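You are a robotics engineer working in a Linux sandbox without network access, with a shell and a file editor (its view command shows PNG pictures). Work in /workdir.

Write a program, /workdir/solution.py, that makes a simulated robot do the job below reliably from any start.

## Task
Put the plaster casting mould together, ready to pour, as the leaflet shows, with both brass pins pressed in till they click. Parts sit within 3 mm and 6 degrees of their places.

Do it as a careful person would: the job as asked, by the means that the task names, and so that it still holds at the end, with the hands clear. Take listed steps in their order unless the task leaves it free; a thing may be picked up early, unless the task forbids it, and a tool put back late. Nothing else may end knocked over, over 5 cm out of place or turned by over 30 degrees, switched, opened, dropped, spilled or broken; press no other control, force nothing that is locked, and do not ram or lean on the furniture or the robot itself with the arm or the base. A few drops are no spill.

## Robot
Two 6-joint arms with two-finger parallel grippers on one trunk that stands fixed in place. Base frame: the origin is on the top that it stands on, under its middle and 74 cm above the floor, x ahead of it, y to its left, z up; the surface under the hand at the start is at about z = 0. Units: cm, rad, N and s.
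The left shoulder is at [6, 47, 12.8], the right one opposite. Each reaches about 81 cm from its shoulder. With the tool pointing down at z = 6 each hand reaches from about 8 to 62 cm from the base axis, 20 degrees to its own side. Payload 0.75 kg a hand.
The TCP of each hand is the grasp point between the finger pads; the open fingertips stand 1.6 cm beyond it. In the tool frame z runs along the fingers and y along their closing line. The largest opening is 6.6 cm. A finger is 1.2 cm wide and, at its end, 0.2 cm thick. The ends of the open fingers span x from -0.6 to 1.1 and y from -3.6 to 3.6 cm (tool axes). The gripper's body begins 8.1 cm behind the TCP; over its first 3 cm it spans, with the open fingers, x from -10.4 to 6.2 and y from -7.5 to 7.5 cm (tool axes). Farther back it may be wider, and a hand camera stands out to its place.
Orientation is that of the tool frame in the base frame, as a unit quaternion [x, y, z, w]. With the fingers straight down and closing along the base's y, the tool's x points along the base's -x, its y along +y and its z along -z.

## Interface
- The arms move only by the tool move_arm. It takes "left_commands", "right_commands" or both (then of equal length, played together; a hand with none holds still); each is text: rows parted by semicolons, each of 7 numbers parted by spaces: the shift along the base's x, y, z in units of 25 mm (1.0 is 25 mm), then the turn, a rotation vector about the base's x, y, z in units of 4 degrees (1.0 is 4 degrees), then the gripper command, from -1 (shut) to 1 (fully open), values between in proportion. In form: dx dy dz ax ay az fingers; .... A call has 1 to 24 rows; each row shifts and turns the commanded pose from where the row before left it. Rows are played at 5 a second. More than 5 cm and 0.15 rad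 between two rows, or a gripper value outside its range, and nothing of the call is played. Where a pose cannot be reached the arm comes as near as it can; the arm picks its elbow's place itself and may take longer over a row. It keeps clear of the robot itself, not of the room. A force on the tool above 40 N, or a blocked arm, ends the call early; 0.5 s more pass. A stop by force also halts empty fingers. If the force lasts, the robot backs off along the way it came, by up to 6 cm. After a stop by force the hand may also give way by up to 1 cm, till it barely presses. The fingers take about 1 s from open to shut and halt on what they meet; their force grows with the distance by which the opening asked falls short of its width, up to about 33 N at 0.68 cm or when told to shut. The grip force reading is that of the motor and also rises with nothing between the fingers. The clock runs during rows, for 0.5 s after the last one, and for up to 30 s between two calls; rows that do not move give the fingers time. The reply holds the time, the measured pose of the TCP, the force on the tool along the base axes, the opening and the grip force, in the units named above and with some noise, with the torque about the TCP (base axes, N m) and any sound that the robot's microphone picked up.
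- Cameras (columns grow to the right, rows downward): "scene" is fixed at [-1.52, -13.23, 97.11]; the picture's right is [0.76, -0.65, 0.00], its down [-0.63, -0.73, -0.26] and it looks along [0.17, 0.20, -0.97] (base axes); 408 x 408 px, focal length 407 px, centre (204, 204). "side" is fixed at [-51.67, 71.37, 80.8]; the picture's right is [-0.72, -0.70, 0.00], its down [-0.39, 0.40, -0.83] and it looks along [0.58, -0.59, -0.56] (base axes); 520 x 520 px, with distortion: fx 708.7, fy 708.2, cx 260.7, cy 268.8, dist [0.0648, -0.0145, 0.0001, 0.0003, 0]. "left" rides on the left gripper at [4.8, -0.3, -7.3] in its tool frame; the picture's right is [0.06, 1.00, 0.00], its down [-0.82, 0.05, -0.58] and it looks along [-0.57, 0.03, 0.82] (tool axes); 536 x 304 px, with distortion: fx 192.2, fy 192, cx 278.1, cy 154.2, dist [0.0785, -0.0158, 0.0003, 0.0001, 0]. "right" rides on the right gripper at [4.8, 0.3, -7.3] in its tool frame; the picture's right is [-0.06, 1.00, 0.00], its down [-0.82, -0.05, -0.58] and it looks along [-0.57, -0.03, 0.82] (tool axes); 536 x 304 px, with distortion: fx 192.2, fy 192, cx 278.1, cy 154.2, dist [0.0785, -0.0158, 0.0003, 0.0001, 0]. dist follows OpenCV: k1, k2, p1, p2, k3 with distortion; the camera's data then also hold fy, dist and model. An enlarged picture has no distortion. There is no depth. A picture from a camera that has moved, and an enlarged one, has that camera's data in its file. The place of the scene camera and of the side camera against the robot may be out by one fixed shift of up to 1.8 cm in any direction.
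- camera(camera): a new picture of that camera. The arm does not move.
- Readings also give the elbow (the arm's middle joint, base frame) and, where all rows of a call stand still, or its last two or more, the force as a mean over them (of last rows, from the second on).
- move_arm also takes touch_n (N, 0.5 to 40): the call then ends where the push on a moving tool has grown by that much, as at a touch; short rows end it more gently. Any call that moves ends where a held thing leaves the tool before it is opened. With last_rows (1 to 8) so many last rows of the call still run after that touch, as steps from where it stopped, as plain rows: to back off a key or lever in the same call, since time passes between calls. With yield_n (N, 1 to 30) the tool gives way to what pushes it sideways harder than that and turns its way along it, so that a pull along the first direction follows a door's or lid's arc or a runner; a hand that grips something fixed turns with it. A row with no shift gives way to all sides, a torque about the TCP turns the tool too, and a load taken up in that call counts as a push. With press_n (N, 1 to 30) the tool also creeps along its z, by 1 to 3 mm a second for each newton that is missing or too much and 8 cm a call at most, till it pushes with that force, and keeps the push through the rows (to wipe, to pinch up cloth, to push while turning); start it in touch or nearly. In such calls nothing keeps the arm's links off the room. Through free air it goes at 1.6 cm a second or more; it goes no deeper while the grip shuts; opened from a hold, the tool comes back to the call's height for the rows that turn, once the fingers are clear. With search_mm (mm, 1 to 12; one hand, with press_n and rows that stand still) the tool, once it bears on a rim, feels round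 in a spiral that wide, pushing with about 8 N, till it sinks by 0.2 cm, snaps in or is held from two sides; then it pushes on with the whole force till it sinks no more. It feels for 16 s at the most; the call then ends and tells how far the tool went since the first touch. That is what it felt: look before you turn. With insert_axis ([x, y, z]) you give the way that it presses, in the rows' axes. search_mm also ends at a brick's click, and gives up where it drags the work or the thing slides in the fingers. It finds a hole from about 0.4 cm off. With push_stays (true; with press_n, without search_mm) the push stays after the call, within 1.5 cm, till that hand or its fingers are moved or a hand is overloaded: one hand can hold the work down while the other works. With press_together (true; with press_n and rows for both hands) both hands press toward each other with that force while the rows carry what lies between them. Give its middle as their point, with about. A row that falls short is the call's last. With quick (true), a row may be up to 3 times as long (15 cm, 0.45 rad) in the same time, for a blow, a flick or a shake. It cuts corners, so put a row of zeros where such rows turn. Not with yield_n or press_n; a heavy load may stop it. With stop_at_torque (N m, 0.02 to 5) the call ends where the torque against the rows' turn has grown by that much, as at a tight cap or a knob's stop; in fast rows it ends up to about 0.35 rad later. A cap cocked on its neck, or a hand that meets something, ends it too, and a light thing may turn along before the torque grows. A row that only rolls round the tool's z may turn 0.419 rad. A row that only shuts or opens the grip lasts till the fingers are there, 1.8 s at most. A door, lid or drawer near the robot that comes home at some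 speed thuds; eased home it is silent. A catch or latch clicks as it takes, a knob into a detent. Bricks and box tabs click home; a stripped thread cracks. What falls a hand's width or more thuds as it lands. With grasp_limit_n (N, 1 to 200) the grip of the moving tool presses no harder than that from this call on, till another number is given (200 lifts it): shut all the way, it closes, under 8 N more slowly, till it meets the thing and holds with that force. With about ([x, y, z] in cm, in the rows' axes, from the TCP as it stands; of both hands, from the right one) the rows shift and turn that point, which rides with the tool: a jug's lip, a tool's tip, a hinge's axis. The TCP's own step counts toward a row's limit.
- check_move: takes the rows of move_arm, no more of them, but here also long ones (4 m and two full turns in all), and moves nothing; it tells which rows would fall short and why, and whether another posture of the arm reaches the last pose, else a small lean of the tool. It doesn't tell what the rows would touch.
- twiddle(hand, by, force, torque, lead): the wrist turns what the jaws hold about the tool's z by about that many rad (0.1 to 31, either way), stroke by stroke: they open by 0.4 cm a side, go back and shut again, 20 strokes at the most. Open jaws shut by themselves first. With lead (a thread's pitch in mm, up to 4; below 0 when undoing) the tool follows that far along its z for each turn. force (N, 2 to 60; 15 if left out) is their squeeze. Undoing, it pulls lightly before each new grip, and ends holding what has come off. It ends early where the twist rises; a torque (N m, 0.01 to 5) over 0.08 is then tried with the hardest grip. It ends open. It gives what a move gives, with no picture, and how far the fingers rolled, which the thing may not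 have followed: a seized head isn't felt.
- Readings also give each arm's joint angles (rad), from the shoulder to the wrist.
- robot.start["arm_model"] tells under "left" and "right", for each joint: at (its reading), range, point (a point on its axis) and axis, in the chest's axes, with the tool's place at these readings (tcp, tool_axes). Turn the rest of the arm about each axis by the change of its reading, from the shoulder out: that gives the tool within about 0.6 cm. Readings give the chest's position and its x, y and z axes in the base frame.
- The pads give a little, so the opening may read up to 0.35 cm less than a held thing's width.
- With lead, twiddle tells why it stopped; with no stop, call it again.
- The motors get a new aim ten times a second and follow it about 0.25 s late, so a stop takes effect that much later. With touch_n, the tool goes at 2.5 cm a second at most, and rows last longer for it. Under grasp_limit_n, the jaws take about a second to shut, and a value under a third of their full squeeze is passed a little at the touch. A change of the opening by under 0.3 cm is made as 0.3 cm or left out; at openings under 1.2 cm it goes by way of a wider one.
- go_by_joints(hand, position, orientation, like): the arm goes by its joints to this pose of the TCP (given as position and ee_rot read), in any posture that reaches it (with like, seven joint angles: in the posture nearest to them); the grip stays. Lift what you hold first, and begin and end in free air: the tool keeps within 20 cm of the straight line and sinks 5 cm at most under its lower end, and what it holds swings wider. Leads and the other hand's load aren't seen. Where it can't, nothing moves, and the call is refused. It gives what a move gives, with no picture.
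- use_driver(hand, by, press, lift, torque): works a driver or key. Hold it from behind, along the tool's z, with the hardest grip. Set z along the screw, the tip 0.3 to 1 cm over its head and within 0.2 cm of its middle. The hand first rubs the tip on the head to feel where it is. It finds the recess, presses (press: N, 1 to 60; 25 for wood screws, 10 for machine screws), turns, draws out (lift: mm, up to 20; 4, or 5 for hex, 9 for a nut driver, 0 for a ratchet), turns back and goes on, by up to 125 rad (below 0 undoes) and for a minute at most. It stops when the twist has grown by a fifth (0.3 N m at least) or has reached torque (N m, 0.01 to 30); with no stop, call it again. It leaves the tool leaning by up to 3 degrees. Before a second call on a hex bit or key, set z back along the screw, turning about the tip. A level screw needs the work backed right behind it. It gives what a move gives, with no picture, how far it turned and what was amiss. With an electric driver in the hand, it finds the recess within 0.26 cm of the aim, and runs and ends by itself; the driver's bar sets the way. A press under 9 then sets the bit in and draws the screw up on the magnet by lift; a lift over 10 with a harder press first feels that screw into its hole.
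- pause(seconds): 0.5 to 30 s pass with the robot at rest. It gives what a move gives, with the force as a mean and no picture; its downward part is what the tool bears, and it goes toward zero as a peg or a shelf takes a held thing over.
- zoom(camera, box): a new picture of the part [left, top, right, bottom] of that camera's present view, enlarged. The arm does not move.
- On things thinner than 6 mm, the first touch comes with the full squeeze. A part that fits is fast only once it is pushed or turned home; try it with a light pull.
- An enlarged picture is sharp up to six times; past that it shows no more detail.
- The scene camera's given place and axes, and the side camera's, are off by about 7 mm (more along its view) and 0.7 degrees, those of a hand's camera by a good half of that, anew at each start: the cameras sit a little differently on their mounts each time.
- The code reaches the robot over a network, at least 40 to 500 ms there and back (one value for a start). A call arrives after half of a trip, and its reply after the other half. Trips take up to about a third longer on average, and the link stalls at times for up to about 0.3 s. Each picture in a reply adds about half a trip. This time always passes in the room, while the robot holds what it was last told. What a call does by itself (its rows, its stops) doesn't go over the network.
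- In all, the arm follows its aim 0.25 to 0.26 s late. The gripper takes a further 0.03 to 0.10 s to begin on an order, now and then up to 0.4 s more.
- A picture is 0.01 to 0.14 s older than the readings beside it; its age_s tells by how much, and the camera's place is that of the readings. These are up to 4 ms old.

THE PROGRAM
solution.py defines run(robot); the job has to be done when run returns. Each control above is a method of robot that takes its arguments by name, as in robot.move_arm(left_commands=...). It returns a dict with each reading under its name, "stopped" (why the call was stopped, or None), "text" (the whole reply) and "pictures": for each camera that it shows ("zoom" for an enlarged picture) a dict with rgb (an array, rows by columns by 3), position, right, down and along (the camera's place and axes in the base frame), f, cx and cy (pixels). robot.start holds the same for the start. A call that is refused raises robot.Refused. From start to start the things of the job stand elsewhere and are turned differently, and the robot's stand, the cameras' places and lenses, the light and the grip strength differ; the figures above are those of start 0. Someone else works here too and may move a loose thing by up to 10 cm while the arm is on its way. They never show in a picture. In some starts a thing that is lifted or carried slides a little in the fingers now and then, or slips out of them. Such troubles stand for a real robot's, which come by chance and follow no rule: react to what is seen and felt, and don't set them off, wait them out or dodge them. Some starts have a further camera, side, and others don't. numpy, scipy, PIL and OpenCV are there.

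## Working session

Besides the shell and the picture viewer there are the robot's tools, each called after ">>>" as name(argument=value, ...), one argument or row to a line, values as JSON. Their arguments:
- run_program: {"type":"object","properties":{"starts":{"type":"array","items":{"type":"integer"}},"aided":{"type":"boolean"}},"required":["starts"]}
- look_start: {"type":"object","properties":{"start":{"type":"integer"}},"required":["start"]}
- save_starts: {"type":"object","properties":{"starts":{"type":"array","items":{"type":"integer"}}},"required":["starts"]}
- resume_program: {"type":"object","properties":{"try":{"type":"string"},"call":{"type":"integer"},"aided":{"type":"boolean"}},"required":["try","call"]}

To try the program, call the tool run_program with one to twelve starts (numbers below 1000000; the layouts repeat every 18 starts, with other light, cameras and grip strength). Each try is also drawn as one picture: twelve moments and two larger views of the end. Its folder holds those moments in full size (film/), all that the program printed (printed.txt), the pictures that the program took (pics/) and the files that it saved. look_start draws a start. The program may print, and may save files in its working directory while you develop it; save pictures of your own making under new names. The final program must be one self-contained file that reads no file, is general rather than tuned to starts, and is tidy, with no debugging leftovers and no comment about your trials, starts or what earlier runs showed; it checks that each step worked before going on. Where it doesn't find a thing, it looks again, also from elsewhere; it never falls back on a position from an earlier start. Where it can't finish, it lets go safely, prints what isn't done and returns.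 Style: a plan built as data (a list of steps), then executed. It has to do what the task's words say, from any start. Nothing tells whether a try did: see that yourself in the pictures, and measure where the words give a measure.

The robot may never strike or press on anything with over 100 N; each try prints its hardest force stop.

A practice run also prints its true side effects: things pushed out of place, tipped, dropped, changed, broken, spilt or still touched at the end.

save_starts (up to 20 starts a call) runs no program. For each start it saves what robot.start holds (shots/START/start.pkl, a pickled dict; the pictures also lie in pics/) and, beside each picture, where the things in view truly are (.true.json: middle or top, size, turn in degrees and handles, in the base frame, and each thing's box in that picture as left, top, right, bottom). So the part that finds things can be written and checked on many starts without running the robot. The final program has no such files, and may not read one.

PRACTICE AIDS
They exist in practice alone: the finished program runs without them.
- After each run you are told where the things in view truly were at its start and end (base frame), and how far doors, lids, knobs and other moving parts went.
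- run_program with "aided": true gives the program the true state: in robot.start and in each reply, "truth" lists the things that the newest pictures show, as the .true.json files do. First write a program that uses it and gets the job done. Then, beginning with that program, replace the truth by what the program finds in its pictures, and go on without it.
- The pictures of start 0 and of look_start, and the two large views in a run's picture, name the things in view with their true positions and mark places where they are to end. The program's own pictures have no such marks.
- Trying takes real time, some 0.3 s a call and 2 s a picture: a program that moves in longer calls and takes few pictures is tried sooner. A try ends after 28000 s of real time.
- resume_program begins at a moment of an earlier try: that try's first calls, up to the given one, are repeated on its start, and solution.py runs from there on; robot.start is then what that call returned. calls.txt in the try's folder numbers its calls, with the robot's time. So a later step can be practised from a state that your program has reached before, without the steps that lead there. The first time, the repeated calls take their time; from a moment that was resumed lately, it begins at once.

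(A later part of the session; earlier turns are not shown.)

```bash
cd /workdir && ls && wc -l src/*
```

```text
build.sh
dev.py
devlog.py
ex1.py
ex2.py
ex3.py
ex4.py
ex5.py
exlib.py
geo.py
geo2.py
geo3.py
geo4.py
geo5.py
kin.py
mk.sh
p2.sh
pics
rec.py
runs
sh.py
shots
solution.py
src
start0
sub.py
t1.py
t10.py
t11.py
t12.py
t13.py
t14.py
t2.py
t3.py
t4.py
t5.py
t6.py
t7.py
t8.py
t9.py
w
  196 src/10_geometry.py
  153 src/20_parts.py
  339 src/30_vision.py
  259 src/40_arm.py
  381 src/50_world.py
  190 src/60_planner.py
  268 src/70_skills.py
   88 src/80_main.py
 1874 total
```

```bash
cd /workdir && cat src/10_* src/20_*
```

```text
import itertools
from dataclasses import dataclass, field

import cv2
import numpy as np
from scipy.spatial import ConvexHull
from scipy.spatial.transform import Rotation

cv2.setNumThreads(1)


# ------------------------------------------------------------------ frames

X, Y, Z = np.eye(3)
DEG = np.pi / 180


def unit(v):
    v = np.asarray(v, float)
    return v / np.maximum(np.linalg.norm(v, axis=-1, keepdims=True), 1e-12)


def frame(rot=None, at=(0, 0, 0)):
    """A 4 x 4 pose from a rotation matrix and a position."""
    pose = np.eye(4)
    if rot is not None:
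        pose[:3, :3] = rot
    pose[:3, 3] = at
    return pose


def shift(*v):
    return frame(at=np.ravel(v))


def turn(rotvec, about=(0, 0, 0)):
    """The rigid motion that turns by a rotation vector about a point."""
    rot = cv2.Rodrigues(np.array(rotvec, float))[0]
    return frame(rot, np.asarray(about) - rot @ about)


def inverse(pose):
    rot = np.swapaxes(pose[..., :3, :3], -1, -2)
    out = np.array(pose)
    out[..., :3, :3] = rot
    out[..., :3, 3] = -(rot @ pose[..., :3, 3:])[..., 0]
    return out


def moved(pose, points):
    """Points carried by one pose, or by each of a stack of poses."""
    points = np.asarray(points, float)
    if pose.ndim == 2:
        return points @ pose[:3, :3].T + pose[:3, 3]
    return points @ np.swapaxes(pose[..., :3, :3], -1, -2) + pose[..., None, :3, 3]


def rotvec_of(pose):
    return Rotation.from_matrix(pose[..., :3, :3]).as_rotvec()


def angle_between(a, b):
    return np.arccos(np.clip(np.sum(unit(a) * unit(b), -1), -1, 1))


def swing(a, b):
    """The smallest rotation vector that takes direction a to direction b."""
    axis = np.cross(a, b)
    if np.linalg.norm(axis) < 1e-9:
        axis = np.cross(a, X if abs(unit(a)[0]) < 0.9 else Y)
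    return unit(axis) * angle_between(a, b)


def gap(a, b):
    """Distance and angle between two poses."""
    return np.linalg.norm(a[:3, 3] - b[:3, 3]), np.linalg.norm(rotvec_of(inverse(a) @ b))


def blend(a, b, share):
    pose = turn(share * rotvec_of(b @ inverse(a)), a[:3, 3]) @ a
    pose[:3, 3] += share * (b[:3, 3] - a[:3, 3])
    return pose


def grid(*axes):
    return np.stack(np.meshgrid(*axes, indexing="ij"), -1).reshape(-1, len(axes))


# ------------------------------------------------------------------ shapes

def box(x, y, z):
    return grid(x, y, z).astype(float)


def prism(outline, z):
    return np.array([(*p, h) for p in outline for h in z], float)


def ring(radius, z, centre=(0, 0), sides=32, arc=(0, 2 * np.pi)):
    a = np.linspace(*arc, sides + 1)
    return np.c_[centre[0] + radius * np.cos(a), centre[1] + radius * np.sin(a), np.full(sides + 1, z)]


def lathe(profile, **how):
    return np.vstack([ring(radius, z, **how) for radius, z in profile])


def along_line(a, b, step):
    n = max(1, round(np.linalg.norm(b - a) / step))
    return a + np.outer((np.arange(n) + 0.5) / n, b - a)


class Shape:
    """A union of convex solids, with sample points on the edges that a camera can see.

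    `lines` are further edges (rims of holes), each a polyline with the normal of the face
    that it lies in; `hollow` tells which edge points of the solids are cut away.
    """

    def __init__(self, solids, lines=(), hollow=None, step=0.3):
        hulls = [ConvexHull(np.unique(np.round(s, 6), axis=0)) for s in solids]
        self.solids = [h.points[h.vertices] for h in hulls]
        self.planes = [h.equations[np.unique(np.round(h.equations, 4) + 0.0, axis=0, return_index=True)[1]]
                       for h in hulls]
        self.corners = np.vstack(self.solids)
        self.centre = (self.corners.min(0) + self.corners.max(0)) / 2
        self.radius = np.linalg.norm(self.corners - self.centre, axis=1).max()
        rows = np.vstack([self._edge_samples(hull, k, step) for k, hull in enumerate(hulls)])
        if hollow:
            rows = rows[~hollow(rows[:, :3])]
        for line, normal in lines:
            for a, b in zip(line[:-1], line[1:]):
                rows = np.vstack([rows, self._samples(a, b, normal, normal, True, step)])
        self.points, self.tangents, self.left, self.right = np.split(rows[:, :12], 4, axis=1)
        self.sharp, self.lengths = rows[:, 12] > 0, rows[:, 13]
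        dice = np.random.default_rng(0)
        shares = np.array([h.volume for h in hulls]) / sum(h.volume for h in hulls)
        self.inner = np.vstack([dice.dirichlet(np.full(len(s), 3 / len(s)), int(60 * share) + 1) @ s
                                for s, share in zip(self.solids, shares)])
        cloud = dice.uniform(self.corners.min(0) - 1, self.corners.max(0) + 1, (4000, 3))
        self.outer = cloud[np.abs(self.distance(cloud) - 0.5) < 0.2][:200]

    @staticmethod
    def _samples(a, b, left, right, sharp, step):
        points = along_line(a, b, step)
        rest = np.r_[unit(b - a), left, right, sharp, np.linalg.norm(b - a) / len(points)]
        return np.c_[points, np.tile(rest, (len(points), 1))]

    def _edge_samples(self, hull, index, step):
        rows = []
        for i, j in ((i, j) for i, near in enumerate(hull.neighbors) for j in near if j > i):
            left, right = hull.equations[[i, j], :3]
            if left @ right < 0.9999:
                a, b = hull.points[np.intersect1d(hull.simplices[i], hull.simplices[j])]
                rows.append(self._samples(a, b, left, right, left @ right < 0.93, step))
        rows = np.vstack(rows)
        others = self.planes[:index] + self.planes[index + 1:]
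        if not others:
            return rows
        points, left, right = rows[:, :3], rows[:, 6:9].copy(), rows[:, 9:12].copy()
        faces = []
        for own, other in ((left, right), (right, left)):
            outward = unit(other - own * np.sum(own * other, 1, keepdims=True)) * 0.03
            bare = self.distance(points - outward + 0.003 * own, others) > 0
            crease = self.distance(points + outward + 0.003 * own, others) < 0
            flush = self.distance(points + outward - 0.003 * own, others) < 0
            faces.append((bare, bare & (crease | ~flush)))
        (bare_left, edge_left), (bare_right, edge_right) = faces
        rows[~bare_left, 6:9], rows[~bare_right, 9:12] = right[~bare_left], left[~bare_right]
        return rows[edge_left | edge_right]

    def distance(self, points, planes=None):
        """Signed distance to the surface (a lower bound outside), in the shape's own frame."""
        return np.min([(p[:, :3] @ points.T + p[:, 3:]).max(0) for p in planes or self.planes], axis=0)

    def hides(self, eye, points, slack=0.05, grow=0.0):
        """Which points lie behind the shape for an eye, both in the shape's own frame."""
        rays = points - eye
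        end = 1 - slack / np.linalg.norm(rays, axis=1)
        hidden = np.zeros(len(points), bool)
        for planes in self.planes:
            rate = planes[:, :3] @ rays.T
            with np.errstate(divide="ignore", invalid="ignore"):
                t = (grow - 0.004 - planes[:, :3] @ eye - planes[:, 3])[:, None] / rate
            enter = np.where(rate < 0, t, 0).max(0)
            hidden |= (enter < np.where(rate >= 0, t, np.inf).min(0)) & (enter < end)
        return hidden

    def visible(self, eye):
        """Indices of the edge samples that an eye sees."""
        rays = eye - self.points
        left, right = np.sum(self.left * rays, 1) > 0, np.sum(self.right * rays, 1) > 0
        index = np.flatnonzero(np.where(self.sharp, left | right, left != right))
        if len(self.planes) > 1:
            index = index[~self.hides(eye, self.points[index])]
        return index


# ------------------------------------------------------------------ the gripper

TIP = np.array([0.33, 0.0, 1.6])
WIDEST = 6.6
BLADE = np.vstack([box((-0.17, 0.83), (0, 0.1), (1.6,)), box((-1.84, 1.91), (0.43, 2.19), (-3.5,))])
KNUCKLE = np.vstack([BLADE[4:], box((-2.9, 3.0), (0.5, 2.65), (-4.5, -5.6)), box((-2.2, 2.2), (0.5, 2.6), (-7,))])
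SIDES = (1, -1)
FINGERS = [Shape([BLADE * (1, side, 1), KNUCKLE * (1, side, 1)]) for side in SIDES]
BLADES = [Shape([BLADE * (1, side, 1)], step=0.2,
                hollow=lambda p: (p[:, 2] < -2.6) | ((p[:, 0] > 0.9) & (np.abs(p[:, 1]) < 0.4))) for side in SIDES]
PALM = Shape([box((-2.4, 2.4), (-7.5, 7.5), (-9.8, -7)), box((-3.5, 2.5), (-3.3, 3.3), (-23, -9.8)),
              box((-11.7, -3.5), (-2.6, 2.6), (-13.8, -9.2)), box((2.4, 6.3), (-1.3, 1.3), (-9, -7))], step=3)
LINK = Shape([box((-3, 3), (-3.8, 3.8), (-3, 32))], step=3)


def finger_points():
    """Points over the skin of one finger, at an opening of zero."""
    rows = []
    for z in (1.6, 0.9, 0.1, -0.9, -2.1, -3.5):
        low_in, low_out, high_in, high_out = BLADE[:4] + (BLADE[4:] - BLADE[:4]) * (1.6 - z) / 5.1
        rows += [low_in, low_out, high_in, high_out, (low_out + high_out) / 2, (low_in + high_in) / 2]
    return np.vstack([rows, grid((-2.9, 0, 3.0), (0.5, 2.65), (-5,))])


FINGER_POINTS = finger_points()
PALM_BALLS = np.array([(x, y, -8.4, 1.6) for x in (-1.1, 1.1) for y in (-6.2, -3.1, 0, 3.1, 6.2)] + [
    (5.1, 0, -8, 1.4), (-9.2, -0.8, -11.4, 2.6), (-9.2, 0.8, -11.4, 2.6), (-5.3, 0, -12, 2.4),
    (0, 0, -12, 3.2), (0, 0, -16, 3.4), (0, 0, -20, 4.2)])


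# ------------------------------------------------------------------ the things of the job

@dataclass
class Grasp:
    """The tool's pose in the part's frame, the width between the pads, and how much worse than the best it is."""
    pose: np.ndarray
    width: float
    cost: float

    @property
    def opening(self):
        return min(self.width + (1.2 if self.width > 4 else 0.9), WIDEST)


@dataclass(eq=False)
class Kind:
    name: str
    shape: Shape
    detail: float               # pixels to the centimetre that a search needs
    rests: list                 # the ways it lies: its own direction that points down, and the headings that differ
    tint: tuple = None          # ranges of log(red / green) and log(green² / red / blue), against the foot's white
    tinted: Shape = None        # what has that tint, if not all of it
    twins: tuple = (np.eye(4),)
    is_round: bool = False
    grasps: list = field(default_factory=list)
    steady: int = 1             # how many of the ways it lies are fit for setting it down

    def __post_init__(self):
        self.tinted, self.tint_weight = self.tinted or self.shape, 1.0 if self.tint else 0.0

    @property
    def tilt(self):
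        """How far from level it may be found: only the parts to be picked up lie about anyhow."""
        return 0.1 if self.grasps else 0.012


def pinches(spot, closing, width, leans, depth, cost=0.0, ahead=-Z):
    """Grasps that shut on a spot, the fingers pointing along `ahead` turned about the closing line."""
    grasps = []
    for lean, side in itertools.product(leans, SIDES):
        along = turn(closing * lean * DEG)[:3, :3] @ ahead
        rot = np.c_[np.cross(side * closing, along), side * closing, along]
        beyond = depth(lean * DEG) if callable(depth) else depth
        grasps.append(Grasp(frame(rot, spot + beyond * along - rot @ TIP), width, cost + (lean / 90) ** 2))
    return grasps


def pin_depth(lean):
    """How far the fingertips can pass the axis of a lying pin and stay clear of the table."""
    return (0.48 - 0.5 * np.cos(lean)) / max(np.sin(lean), 0.2) if lean > 0.3 else 0.2


def half_shape():
    cavity = np.array([(1.8, 0), (2.5, 1.6), (2.6, 3.0), (2.0, 4.8), (1.1, 6.2), (1.1, 10.2)])
    arc = dict(sides=16, arc=(-np.pi / 2, np.pi / 2))
    body = prism([(0, -4), (2.6, -4), (4, -2.6), (4, 2.6), (2.6, 4), (0, 4)], (0, 6.2))
    neck = box((0, 2.6), (-2.6, 2.6), (6.2, 9.55))
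    spigot = lathe([(1.7, 9.55), (1.7, 10.2)], **arc)
    lug = box((4, 7), (-1.6, 1.6), (0, 1.6))
    flange = np.vstack([box((0, 1.1), (4, 6.15), (0, 4.6)), box((0, 0.9), (4, 6.15), (5,))])
    lines = [(np.insert(cavity * (side, 1), 0, 0, axis=1), -X) for side in SIDES]
    lines += [(ring(1.1, 10.2, **arc), Z), (ring(0.7, 1.6, (PIN_SPACING, 0), sides=16), Z)]
    return Shape([body, neck, spigot, lug, flange, flange * (1, -1, 1)], lines, step=0.35,
                 hollow=lambda p: np.hypot(p[:, 0], p[:, 1]) < np.interp(p[:, 2], *cavity.T[::-1]) - 0.01)


PIN_SPACING, FOOT_TOP, BOARD_TOP = 5.4, 2.8, 1.2
HALF_TURN = turn(Z * np.pi)
ALL_ROUND, HALF_ROUND, NO_HEADING = 2 * np.pi, np.pi, 0.0
HOLDERS = [box((-9, 1), (7.9, 11.1), (BOARD_TOP, 2.6)), box((6.3, 10.7), (6.3, 10.7), (BOARD_TOP, 3.8))]

FOOT = Kind("foot", Shape([box((-7.8, 7.8), (-6.6, 6.6), (0, FOOT_TOP))],
                          [(ring(0.64, FOOT_TOP, (side * PIN_SPACING, 0), sides=16), Z) for side in SIDES]
                          + [(ring(1.72, FOOT_TOP), Z)], step=0.4),
            3.0, [(-Z, HALF_ROUND)])

BOARD = Kind("board", Shape([box((-34, 34), (-13, 13), (0, BOARD_TOP)), *HOLDERS],
                            [(ring(0.66, 2.6, (x, 9.5), sides=12), Z) for x in (-7, -1)]
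                            + [(ring(1.08, 3.8, (8.5, 8.5), sides=12), Z)], step=0.8),
             2.0, [(-Z, ALL_ROUND)], tint=((0.24, 0.55), (0.0, 0.25)), tinted=Shape(HOLDERS, step=5))

LEAFLET = Kind("leaflet", Shape([[(x, y, z) for x in (-20.8, 20.8)
                                  for y, z in ((-9.65, 0.45), (-9.35, 0.25), (5.4, 26.25), (5.7, 26.05))]], step=1.2),
               1.2, [(-Z, ALL_ROUND)], tint=((-0.03, 0.04), (-0.06, 0.05)))

PIN = Kind("pin", Shape([lathe([(0.45, 0), (0.6, 0.15), (0.6, 3.85), (0.45, 4)], sides=24)], step=0.15),
           8.0, [(X, HALF_ROUND), (-Z, NO_HEADING)], tint=((0.05, 0.55), (0.36, 1.2)),
           twins=(np.eye(4), turn(Y * np.pi, 2 * Z)), is_round=True,
           grasps=pinches(2.9 * Z, Y, 1.2, (0, 20, 30, 38, 45, 52, 60, 70), pin_depth)
           + pinches(2.9 * Z, Y, 1.2, (90,), pin_depth, 2.0) + pinches(2 * Z, Y, 1.2, (60, 90), pin_depth, 2.0))

HALF = Kind("half", half_shape(), 4.0,
            [(-Z, ALL_ROUND), (-X, ALL_ROUND), ((0.87, 0, 0.48), ALL_ROUND), ((0.6, 0.78, 0.15), ALL_ROUND),
             ((0.6, -0.78, 0.15), ALL_ROUND)],
            grasps=pinches(np.array([1.6, 0, 7.8]), Y, 5.2, range(-60, 61, 10), 0.7)
            + [grasp for side in SIDES for grasp in pinches(np.array([0.55, side * 5.1, 3.8]), X, 1.1,
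                                                            side * np.array([-75, -60, -45, -30]), 0.4, 4.0)])

CLAMP = Kind("clamp", Shape([box((-1.55, 1.55), (-0.9, 0.9), (3.25, 4))]
                            + [box((side * 1.55, side * 1.2), (-0.9, 0.9), (0, 3.25)) for side in SIDES], step=0.2),
             7.0, [(-Z, HALF_ROUND), (X, ALL_ROUND), (Y, ALL_ROUND), (Z, HALF_ROUND)],
             tint=((-0.55, -0.12), (-0.35, 0.05)), twins=(np.eye(4), HALF_TURN), steady=3,
             grasps=pinches(3.1 * Z, X, 3.1, (0, 15, 23, 30, 45, 60, 75, 90, -23, -45), 0.4)
             + pinches(3.4 * Z, X, 3.1, (0, 20, 25, 30, 35), 0.15, 0.7)
             + pinches(3.6 * Z, Y, 1.8, (0, 15, 30, 45, 60, 75, 90), 0.6, 0.5)
             + pinches(2 * Z, X, 3.1, (120, 135), 0.4, 2.0))

COLLAR = Kind("collar", Shape([lathe([(2.7, 0), (2.7, 3.2)])], [(ring(1.1, 3.2), Z)]),
              5.0, [(-Z, NO_HEADING), (X, HALF_ROUND)], is_round=True,
              grasps=pinches(1.7 * Z, Y, 5.4, (0, 15, 30, 45, 60), 0.7))

FUNNEL = Kind("funnel", Shape([lathe([(0.9, 0), (0.9, 1.8)], sides=24), lathe([(1.4, 1.8), (2.72, 3.4), (2.75, 4.75)])],
                              step=0.2),
              5.0, [(-Z, NO_HEADING), ((0.88, 0, -0.47), ALL_ROUND), (X, ALL_ROUND), (Z, NO_HEADING)],
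              tint=((0.55, 3.0), (-3.0, -0.25)), is_round=True, steady=2,
              grasps=pinches(4.0 * Z, Y, 5.45, (0, 15, 30, 45, 60), 0.6)
              + pinches(4.0 * Z, Y, 5.45, (75, 90, 120, 135), 0.5, 2.0))

SEATS = {PIN: [(-7, 9.5, 1.4, 0.9), (-1, 9.5, 1.4, 0.9)], FUNNEL: [(8.5, 8.5, 1.8, 1.3)]}
PARTS = (FUNNEL, HALF, COLLAR, CLAMP, PIN)
WANTED = {FOOT: 1, BOARD: 1, LEAFLET: 1, FUNNEL: 1, HALF: 2, COLLAR: 1, CLAMP: 2, PIN: 2}
```

```bash
cd /workdir && cat src/30_*
```

```text
# ------------------------------------------------------------------ pictures

OPPONENT = np.array([[1 / 3, 1 / 3, 1 / 3], [1.0, -1.0, 0.0], [0.5, 0.5, -1.0]], np.float32)


class View:
    """A pinhole picture with its camera's pose (x right, y down, z along the view)."""

    def __init__(self, rgb, pose, f, centre, white=None):
        self.rgb, self.pose, self.f, self.centre, self.white = rgb, pose, f, np.array(centre, float), white
        self.size = np.array(rgb.shape[1::-1])
        self._maps = {}

    @classmethod
    def of(cls, picture):
        rot = Rotation.from_matrix(np.c_[picture["right"], picture["down"], picture["along"]]).as_matrix()
        rgb, f, centre = picture["rgb"], picture["f"], (picture["cx"] - 0.5, picture["cy"] - 0.5)
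        view = cls(rgb, frame(rot, picture["position"]), f, centre)
        if "dist" not in picture:
            return view
        lens = np.array([[f, 0, centre[0]], [0, picture["fy"], centre[1]], [0, 0, 1]])
        ideal = np.array([[f, 0, centre[0]], [0, f, centre[1]], [0, 0, 1]])
        dist = np.array(picture["dist"], float)
        maps = cv2.initUndistortRectifyMap(lens, dist, None, ideal, tuple(view.size), cv2.CV_32FC1)
        view.rgb = cv2.remap(rgb, *maps, cv2.INTER_LINEAR, borderMode=cv2.BORDER_REPLICATE)
        corners = cv2.undistortPoints(np.array([[(0.0, 0.0)], [view.size]]), lens, dist, P=ideal)
        return view.cut(*corners[:, 0])

    @property
    def eye(self):
        return self.pose[:3, 3]

    def project(self, points):
        local = moved(inverse(self.pose), points)
        return self.centre + self.f * local[..., :2] / np.maximum(local[..., 2:], 0.1)

    def contains(self, pixels, margin=2):
        return np.all((pixels >= margin) & (pixels <= self.size - 1 - margin), -1)

    def on_level(self, pixels, z):
        """Where the rays through pixels meet the level plane at height z."""
        offsets = (np.asarray(pixels, float) - self.centre) / self.f
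        rays = offsets @ self.pose[:3, :2].T + self.pose[:3, 2]
        return self.eye + rays * (z - self.eye[2]) / np.minimum(rays[..., 2:], -1e-3)

    def pixels_per_cm(self, point):
        return self.f / max((point - self.eye) @ self.pose[:3, 2], 1.0)

    def cut(self, low, high, scale=1.0):
        """A part of the picture, resampled."""
        low = np.clip(np.floor(low), 0, self.size - 8).astype(int)
        high = np.clip(np.ceil(high), low + 8, self.size).astype(int)
        rgb = cv2.resize(self.rgb[low[1]:high[1], low[0]:high[0]], None, fx=scale, fy=scale,
                         interpolation=cv2.INTER_AREA if scale < 1 else cv2.INTER_CUBIC)
        return View(rgb, self.pose, self.f * scale, (self.centre - low + 0.5) * scale - 0.5, self.white)

    def patch(self, point, reach, detail):
        """The picture round a point, `detail` pixels to the centimetre, and its share that lies in this picture."""
        scale, half = detail / self.pixels_per_cm(point), int(reach * detail)
        source = self.cut(self.project(point) - half / scale, self.project(point) + half / scale, scale)
        corner = np.round(source.project(point)) - half
        slid = np.c_[np.eye(2), -corner]
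        rgb = cv2.warpAffine(source.rgb, slid, (2 * half, 2 * half), borderMode=cv2.BORDER_REPLICATE)
        inside = cv2.warpAffine(np.ones(source.rgb.shape[:2], np.float32), slid, (2 * half, 2 * half))
        return View(rgb, self.pose, source.f, source.centre - corner, self.white), inside

    def paste(self, other):
        """Lay another picture from the same camera into this one."""
        scale = self.f / other.f
        cv2.warpAffine(other.rgb, np.c_[scale * np.eye(2), self.centre - scale * other.centre], tuple(self.size),
                       self.rgb, cv2.INTER_LINEAR, cv2.BORDER_TRANSPARENT)

    def likeness(self, tint):
        """For each pixel, how well its colour lies in a range of tints."""
        if tint not in self._maps:
            logs = np.log((cv2.GaussianBlur(self.rgb.astype(np.float32), (0, 0), 0.8) + 3) / (self.white + 3))
            excess = 0
            for value, (low, high) in zip((logs @ (1, -1, 0), logs @ (-1, 2, -1)), tint):
                excess += ((value - np.clip(value, low, high)) / min(0.25 * (high - low), 0.08)) ** 2
            self._maps[tint] = np.exp(-excess).astype(np.float32)
        return self._maps[tint]

    def slopes(self, blur):
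        """Colour gradients along the columns and the rows, in contrast of a step edge."""
        if blur not in self._maps:
            image = cv2.transform(self.rgb.astype(np.float32), OPPONENT)
            light = cv2.blur(image[..., 0], (41, 41))[..., None] + 25
            image = cv2.GaussianBlur(image, (0, 0), blur)
            gain = 2.5 * np.hypot(blur, 1.0) / 8 / light
            self._maps[blur] = [cv2.Sobel(image, cv2.CV_32F, *d) * gain for d in ((1, 0), (0, 1))]
        return self._maps[blur]


def sample(image, pixels):
    pixels = pixels.astype(np.float32)
    return cv2.remap(image, pixels[..., 0], pixels[..., 1], cv2.INTER_LINEAR)


@dataclass
class Edges:
    """Edge samples of posed shapes as one view should show them."""
    points: np.ndarray
    pixels: np.ndarray
    normals: np.ndarray
    weights: np.ndarray


def in_sight(view, points, screens):
    """Which points the picture shows, past screens that are each a (shape, pose, margin)."""
    keep = view.contains(view.project(points)) & ((points - view.eye) @ view.pose[:3, 2] > 1)
    for shape, pose, margin in screens:
        if not keep.any():
            break
        to_screen = inverse(pose)
        eye, local = moved(to_screen, view.eye), moved(to_screen, points[keep])
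        if np.linalg.norm(np.cross(unit(local - eye), shape.centre - eye), axis=1).min() < shape.radius + margin:
            keep[keep] = ~shape.hides(eye, local, grow=margin)
    return keep


def expected_edges(view, items, screens=()):
    """The visible edge samples of items, each a (shape, pose), with screens in the way."""
    points, tangents, lengths = [], [], []
    for k, (shape, pose) in enumerate(items):
        index = shape.visible(moved(inverse(pose), view.eye))
        world = moved(pose, shape.points[index])
        keep = in_sight(view, world, [(*item, 0.0) for j, item in enumerate(items) if j != k] + list(screens))
        points.append(world[keep])
        tangents.append(shape.tangents[index[keep]] @ pose[:3, :3].T)
        lengths.append(shape.lengths[index[keep]])
    points, tangents = np.vstack(points), np.vstack(tangents)
    pixels = view.project(points)
    run = (view.project(points + 0.01 * tangents) - pixels) * 100
    weights = np.minimum(np.linalg.norm(run, axis=1) * np.concatenate(lengths), 10.0)
    return Edges(points, pixels, unit(run)[:, ::-1] * (1, -1), weights)


def edge_strength(view, edges, reach, blur):
    """Contrast across each expected edge, at offsets of up to `reach` pixels along its normal."""
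    offsets = np.linspace(-reach, reach, 2 * int(np.clip(np.ceil(reach / (0.6 * blur)), 2, 14)) + 1)
    spots = edges.pixels[:, None] + offsets[:, None] * edges.normals[:, None]
    gx, gy = (sample(g, spots) for g in view.slopes(blur))
    nx, ny = edges.normals.T[:, :, None, None]
    across, along = np.linalg.norm(gx * nx + gy * ny, axis=2), np.linalg.norm(gy * nx - gx * ny, axis=2)
    return offsets, across, along


def edge_peaks(view, edges, reach, blur):
    """Offsets and trust of the picture's edges near each expected edge."""
    offsets, across, along = edge_strength(view, edges, reach, blur)
    before, mid, after = across[:, :-2], across[:, 1:-1], across[:, 2:]
    contrast = np.maximum(mid - 1.5 * along[:, 1:-1], 0)
    trust = ((mid > before) & (mid >= after)) * contrast ** 2 / (contrast ** 2 + 0.08 ** 2)
    between = 0.5 * (before - after) / np.minimum(before - 2 * mid + after, -1e-6)
    return offsets[1:-1] + np.clip(between, -0.5, 0.5) * (offsets[1] - offsets[0]), trust


def agreement(view, items, screens=(), within=1.5):
    """The share of the expected outline that the picture shows, and that outline's length."""
    edges = expected_edges(view, items, screens)
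    if len(edges.points) < 5:
        return 0.0, 0.0
    found, trust = edge_peaks(view, edges, 2 * within + 1, 1.0)
    hits = np.max(trust * np.exp(-0.5 * (found / within) ** 2), axis=1)
    return np.average(hits, weights=edges.weights), edges.weights.sum()


def tint_spots(view, shape, pose, screens=()):
    """Pixels on a posed shape, and pixels close round it."""
    eye = moved(inverse(pose), view.eye)
    round_it = shape.outer[~shape.hides(eye, eye + 3 * (shape.outer - eye), grow=0.25)]
    spots = (moved(pose, local) for local in (shape.inner, round_it))
    return [view.project(points[in_sight(view, points, screens)]) for points in spots]


def quality(view, kind, pose, screens=()):
    """How well the picture shows a thing at a pose, by edges and colour, and the share of it that is in sight."""
    within = np.clip(0.1 * view.pixels_per_cm(moved(pose, kind.shape.centre)), 1.0, 2.0)
    edge_score, length = agreement(view, [(kind.shape, pose)], screens, within)
    seen = in_sight(view, moved(pose, kind.shape.inner), screens).mean()
    if length < 15 or not seen:
        return 0.0, 0.0
    on, beside = tint_spots(view, kind.tinted, pose, screens)
    if view.white is None or not kind.tint_weight or not len(on) or not len(beside):
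        return edge_score, seen
    fill, spill = (sample(view.likeness(kind.tint), spots[None]).mean() for spots in (on, beside))
    return (edge_score + kind.tint_weight * (fill - SPILL * spill)) / (1 + kind.tint_weight), seen


def twisted(twist, about):
    """The rigid motion of a shift and a turn about a point."""
    return shift(twist[:3]) @ turn(twist[3:], about)


def pixel_slopes(view, edges, about):
    """How far each edge sample moves along its normal for each part of a twist about a point."""
    local = moved(inverse(view.pose), edges.points)
    lean = np.sum(edges.normals * local[:, :2], 1) / local[:, 2]
    pull = np.c_[edges.normals, -lean] @ view.pose[:3, :3].T * (view.f / local[:, 2:])
    return np.c_[pull, np.cross(edges.points - about, pull)]


def fit(views, items, doubt, about, screens=(), start=np.zeros(6), reach=10):
    """The twist about a point that lays the items' edges on those of the pictures, and its covariance.

    `doubt` is the covariance of the twist beforehand, and edges are sought within `reach` pixels of `start`.
    """
    basis = np.linalg.cholesky(doubt)
    state, normal = np.linalg.solve(basis, start), np.eye(6)
    for reach in [r for r in (12, 8, 5) if r <= reach] + [3.5, 2.5]:
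        blur = 1.0 if reach < 6 else 1.5 if reach < 10 else 2.2
        motion = twisted(basis @ state, about)
        posed = [(shape, motion @ pose) for shape, pose in items]
        terms = [(pixel_slopes(view, edges, moved(motion, about)) @ basis, edges.weights / 12,
                  *edge_peaks(view, edges, reach + blur, blur))
                 for view in views for edges in [expected_edges(view, posed, screens)] if len(edges.points) > 3]
        if not terms:
            break
        slope, weights, found, trust = (np.concatenate(t) for t in zip(*terms))
        step = np.zeros(6)
        for width in reach * np.array([0.7, 0.55, 0.42, 0.33, 0.26, 0.26]):
            near = trust * np.exp(-0.5 * ((found - (slope @ step)[:, None]) / width) ** 2)
            total = near.sum(1)
            target = np.sum(near * found, 1) / (total + 1e-9)
            weighted = slope.T * (weights * total / (total + 0.3) / max(0.5 * width, 0.5) ** 2)
            normal = weighted @ slope + np.eye(6)
            step = np.linalg.solve(normal, weighted @ target - state)
        state += step
    return basis @ state, basis @ np.linalg.inv(normal) @ basis.T


def spread(shifts, turns):
    """The covariance of a twist whose parts are independent."""
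    return np.diag(np.r_[np.broadcast_to(shifts, 3), np.broadcast_to(turns, 3)] ** 2)


# ------------------------------------------------------------------ searching a picture

HEADINGS = 12
SPILL = 0.7


def heading_maps(view):
    """For each edge direction, how clearly the picture shows such an edge at each pixel."""
    gx, gy = view.slopes(1.0)
    xx, xy, yy = (np.einsum("ijk,ijk->ij", a, b) for a, b in ((gx, gx), (gx, gy), (gy, gy)))
    strength = np.hypot(xx - yy, 2 * xy) + 1e-9
    cos, sin, strength = (xx - yy) / strength, 2 * xy / strength, strength / (strength + 0.1 ** 2)
    angles = np.arange(HEADINGS, dtype=np.float32)[:, None, None] * np.float32(2 * np.pi / HEADINGS)
    return strength * (np.maximum(cos * np.cos(angles) + sin * np.sin(angles), 0) ** 2 - 0.25) / np.float32(0.75)


def slide(maps, layers, pixels, reach):
    """The mean of the maps' layers over some pixels, for each shift of up to `reach` pixels."""
    windows = np.lib.stride_tricks.sliding_window_view(maps, (2 * reach + 1,) * 2, axis=(1, 2))
    col, row = np.clip(np.round(pixels).astype(int) - reach, 0, np.array(windows.shape[2:0:-1]) - 1).T
    return windows[layers, row, col].mean(0)


def slide_edges(maps, edges, reach, most=90):
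    """How well edges match for each shift. Edges of all directions count nearly alike, however long they are."""
    headings = np.round(np.arctan2(*edges.normals.T[::-1]) * HEADINGS / np.pi).astype(int) % HEADINGS
    lengths = np.convolve(np.tile(np.bincount(headings, edges.weights, HEADINGS), 3), np.ones(3), "same")
    running = np.cumsum(edges.weights / (lengths[HEADINGS + headings] + 0.1 * edges.weights.sum()))
    pick = np.searchsorted(running, (np.arange(most) + 0.5) / most * running[-1])
    return slide(maps, headings[pick], edges.pixels[pick], reach)


def resting_poses(kind, rests, step):
    """The poses in which a thing lies on the plane z = 0 with its middle over the origin."""
    for down, headings in rests:
        lying = turn(swing(np.array(down, float), -Z)) @ shift(-kind.shape.centre)
        lying[2, 3] -= moved(lying, kind.shape.corners)[:, 2].min()
        for heading in np.linspace(0, headings, max(1, round(headings / step)), endpoint=False):
            yield turn(Z * heading) @ lying


def seek(view, kind, tried, reach, places=1, poses=1):
    """Slide a thing in each of some poses over a picture, by up to `reach`. Gives the best, each as (score, pose)."""
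    shape, radius = kind.shape, int(reach * kind.detail)
    patch, inside = view.patch(moved(tried[0], shape.centre), reach + 1.5 * shape.radius + 1, kind.detail)
    weight = 0.0 if view.white is None else kind.tint_weight
    tint = (patch.likeness(kind.tint) * inside)[None] if weight else inside[None]
    if tint.sum() < 0.3 * (kind.tinted.radius * kind.detail) ** 2 * (kind in PARTS) + 1:
        return []
    maps, scores = heading_maps(patch) * inside, []
    for pose in tried:
        score = slide_edges(maps, expected_edges(patch, [(shape, pose)]), radius)
        if weight:
            fill, spill = (slide(tint, 0, spots[::1 + len(spots) // 35], radius)
                           for spots in tint_spots(patch, kind.tinted, pose))
            score = (score + weight * (fill - SPILL * spill)) / (1 + weight)
        scores.append(score.ravel())
    scores, found = np.array(scores), []
    shifts = grid(*[np.arange(-radius, radius + 1)] * 2)[:, ::-1]
    for _ in range(places):
        near = np.linalg.norm(shifts - shifts[scores.max(0).argmax()], axis=1) < 0.8 * shape.radius * kind.detail
        local = np.where(near, scores, -1)
        for k in np.argsort(-local.max(1))[:poses]:
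            middle = moved(tried[k], shape.centre)
            there = patch.on_level(patch.project(middle) + shifts[local[k].argmax()], middle[2])
            found.append((local[k].max(), shift(there - middle) @ tried[k]))
        scores[:, near] = -1
    return found


def ways_to_lie(kind, rests, spot):
    return [shift(spot) @ pose for pose in resting_poses(kind, rests, 4 / (kind.shape.radius * kind.detail))]


def identify(view, kind, spot, rests, screens):
    """The pose of a thing that lies near a spot as the picture bears it out best, with its quality."""
    reach, best = 1 + 0.2 * kind.shape.radius, (0.0, None)
    guesses = [pose for _, pose in seek(view, kind, ways_to_lie(kind, rests, spot), reach, poses=5)]
    if guesses and kind in PARTS:
        leans = [turn(Z * heading) @ turn(X * lean) @ turn(Z * (twist - heading)) for heading, lean, twist in
                 grid(np.arange(0, 360, 45), np.array([8, 15]) * (2 if kind is PIN else 1), (-6, 0, 6)) * DEG]
        tried = [shift(middle) @ lean @ shift(-middle) @ pose
                 for pose in guesses[:2] for middle in [moved(pose, kind.shape.centre)] for lean in leans]
        guesses += [pose for _, pose in seek(view, kind, tried, reach, poses=4)]
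    for pose in guesses:
        about, doubt = moved(pose, kind.shape.centre), spread(0.7, (kind.tilt, kind.tilt, 0.1))
        twist, _ = fit([view], [(kind.shape, pose)], doubt, about, screens, reach=8)
        pose = twisted(twist, about) @ pose
        score, seen = quality(view, kind, pose, screens)
        score = score * min(seen / 0.35, 1) - 0.8 / kind.shape.radius ** 1.3 * np.linalg.norm(levelling(kind, pose))
        best = max(best, (score, pose), key=lambda entry: entry[0])
    return best


def levelling(kind, pose):
    """The turn that would lay a thing flat in the nearest of its ways to lie."""
    down = -pose[2, :3]
    downs = np.array([twin[:3, :3] @ unit(rest) for rest, _ in kind.rests for twin in kind.twins])
    if kind.is_round:
        downs = downs[:, :1] * unit(down * (1, 1, 0)) + downs * Z
    return swing(pose[:3, :3] @ downs[np.argmax(downs @ down)], -Z)
```

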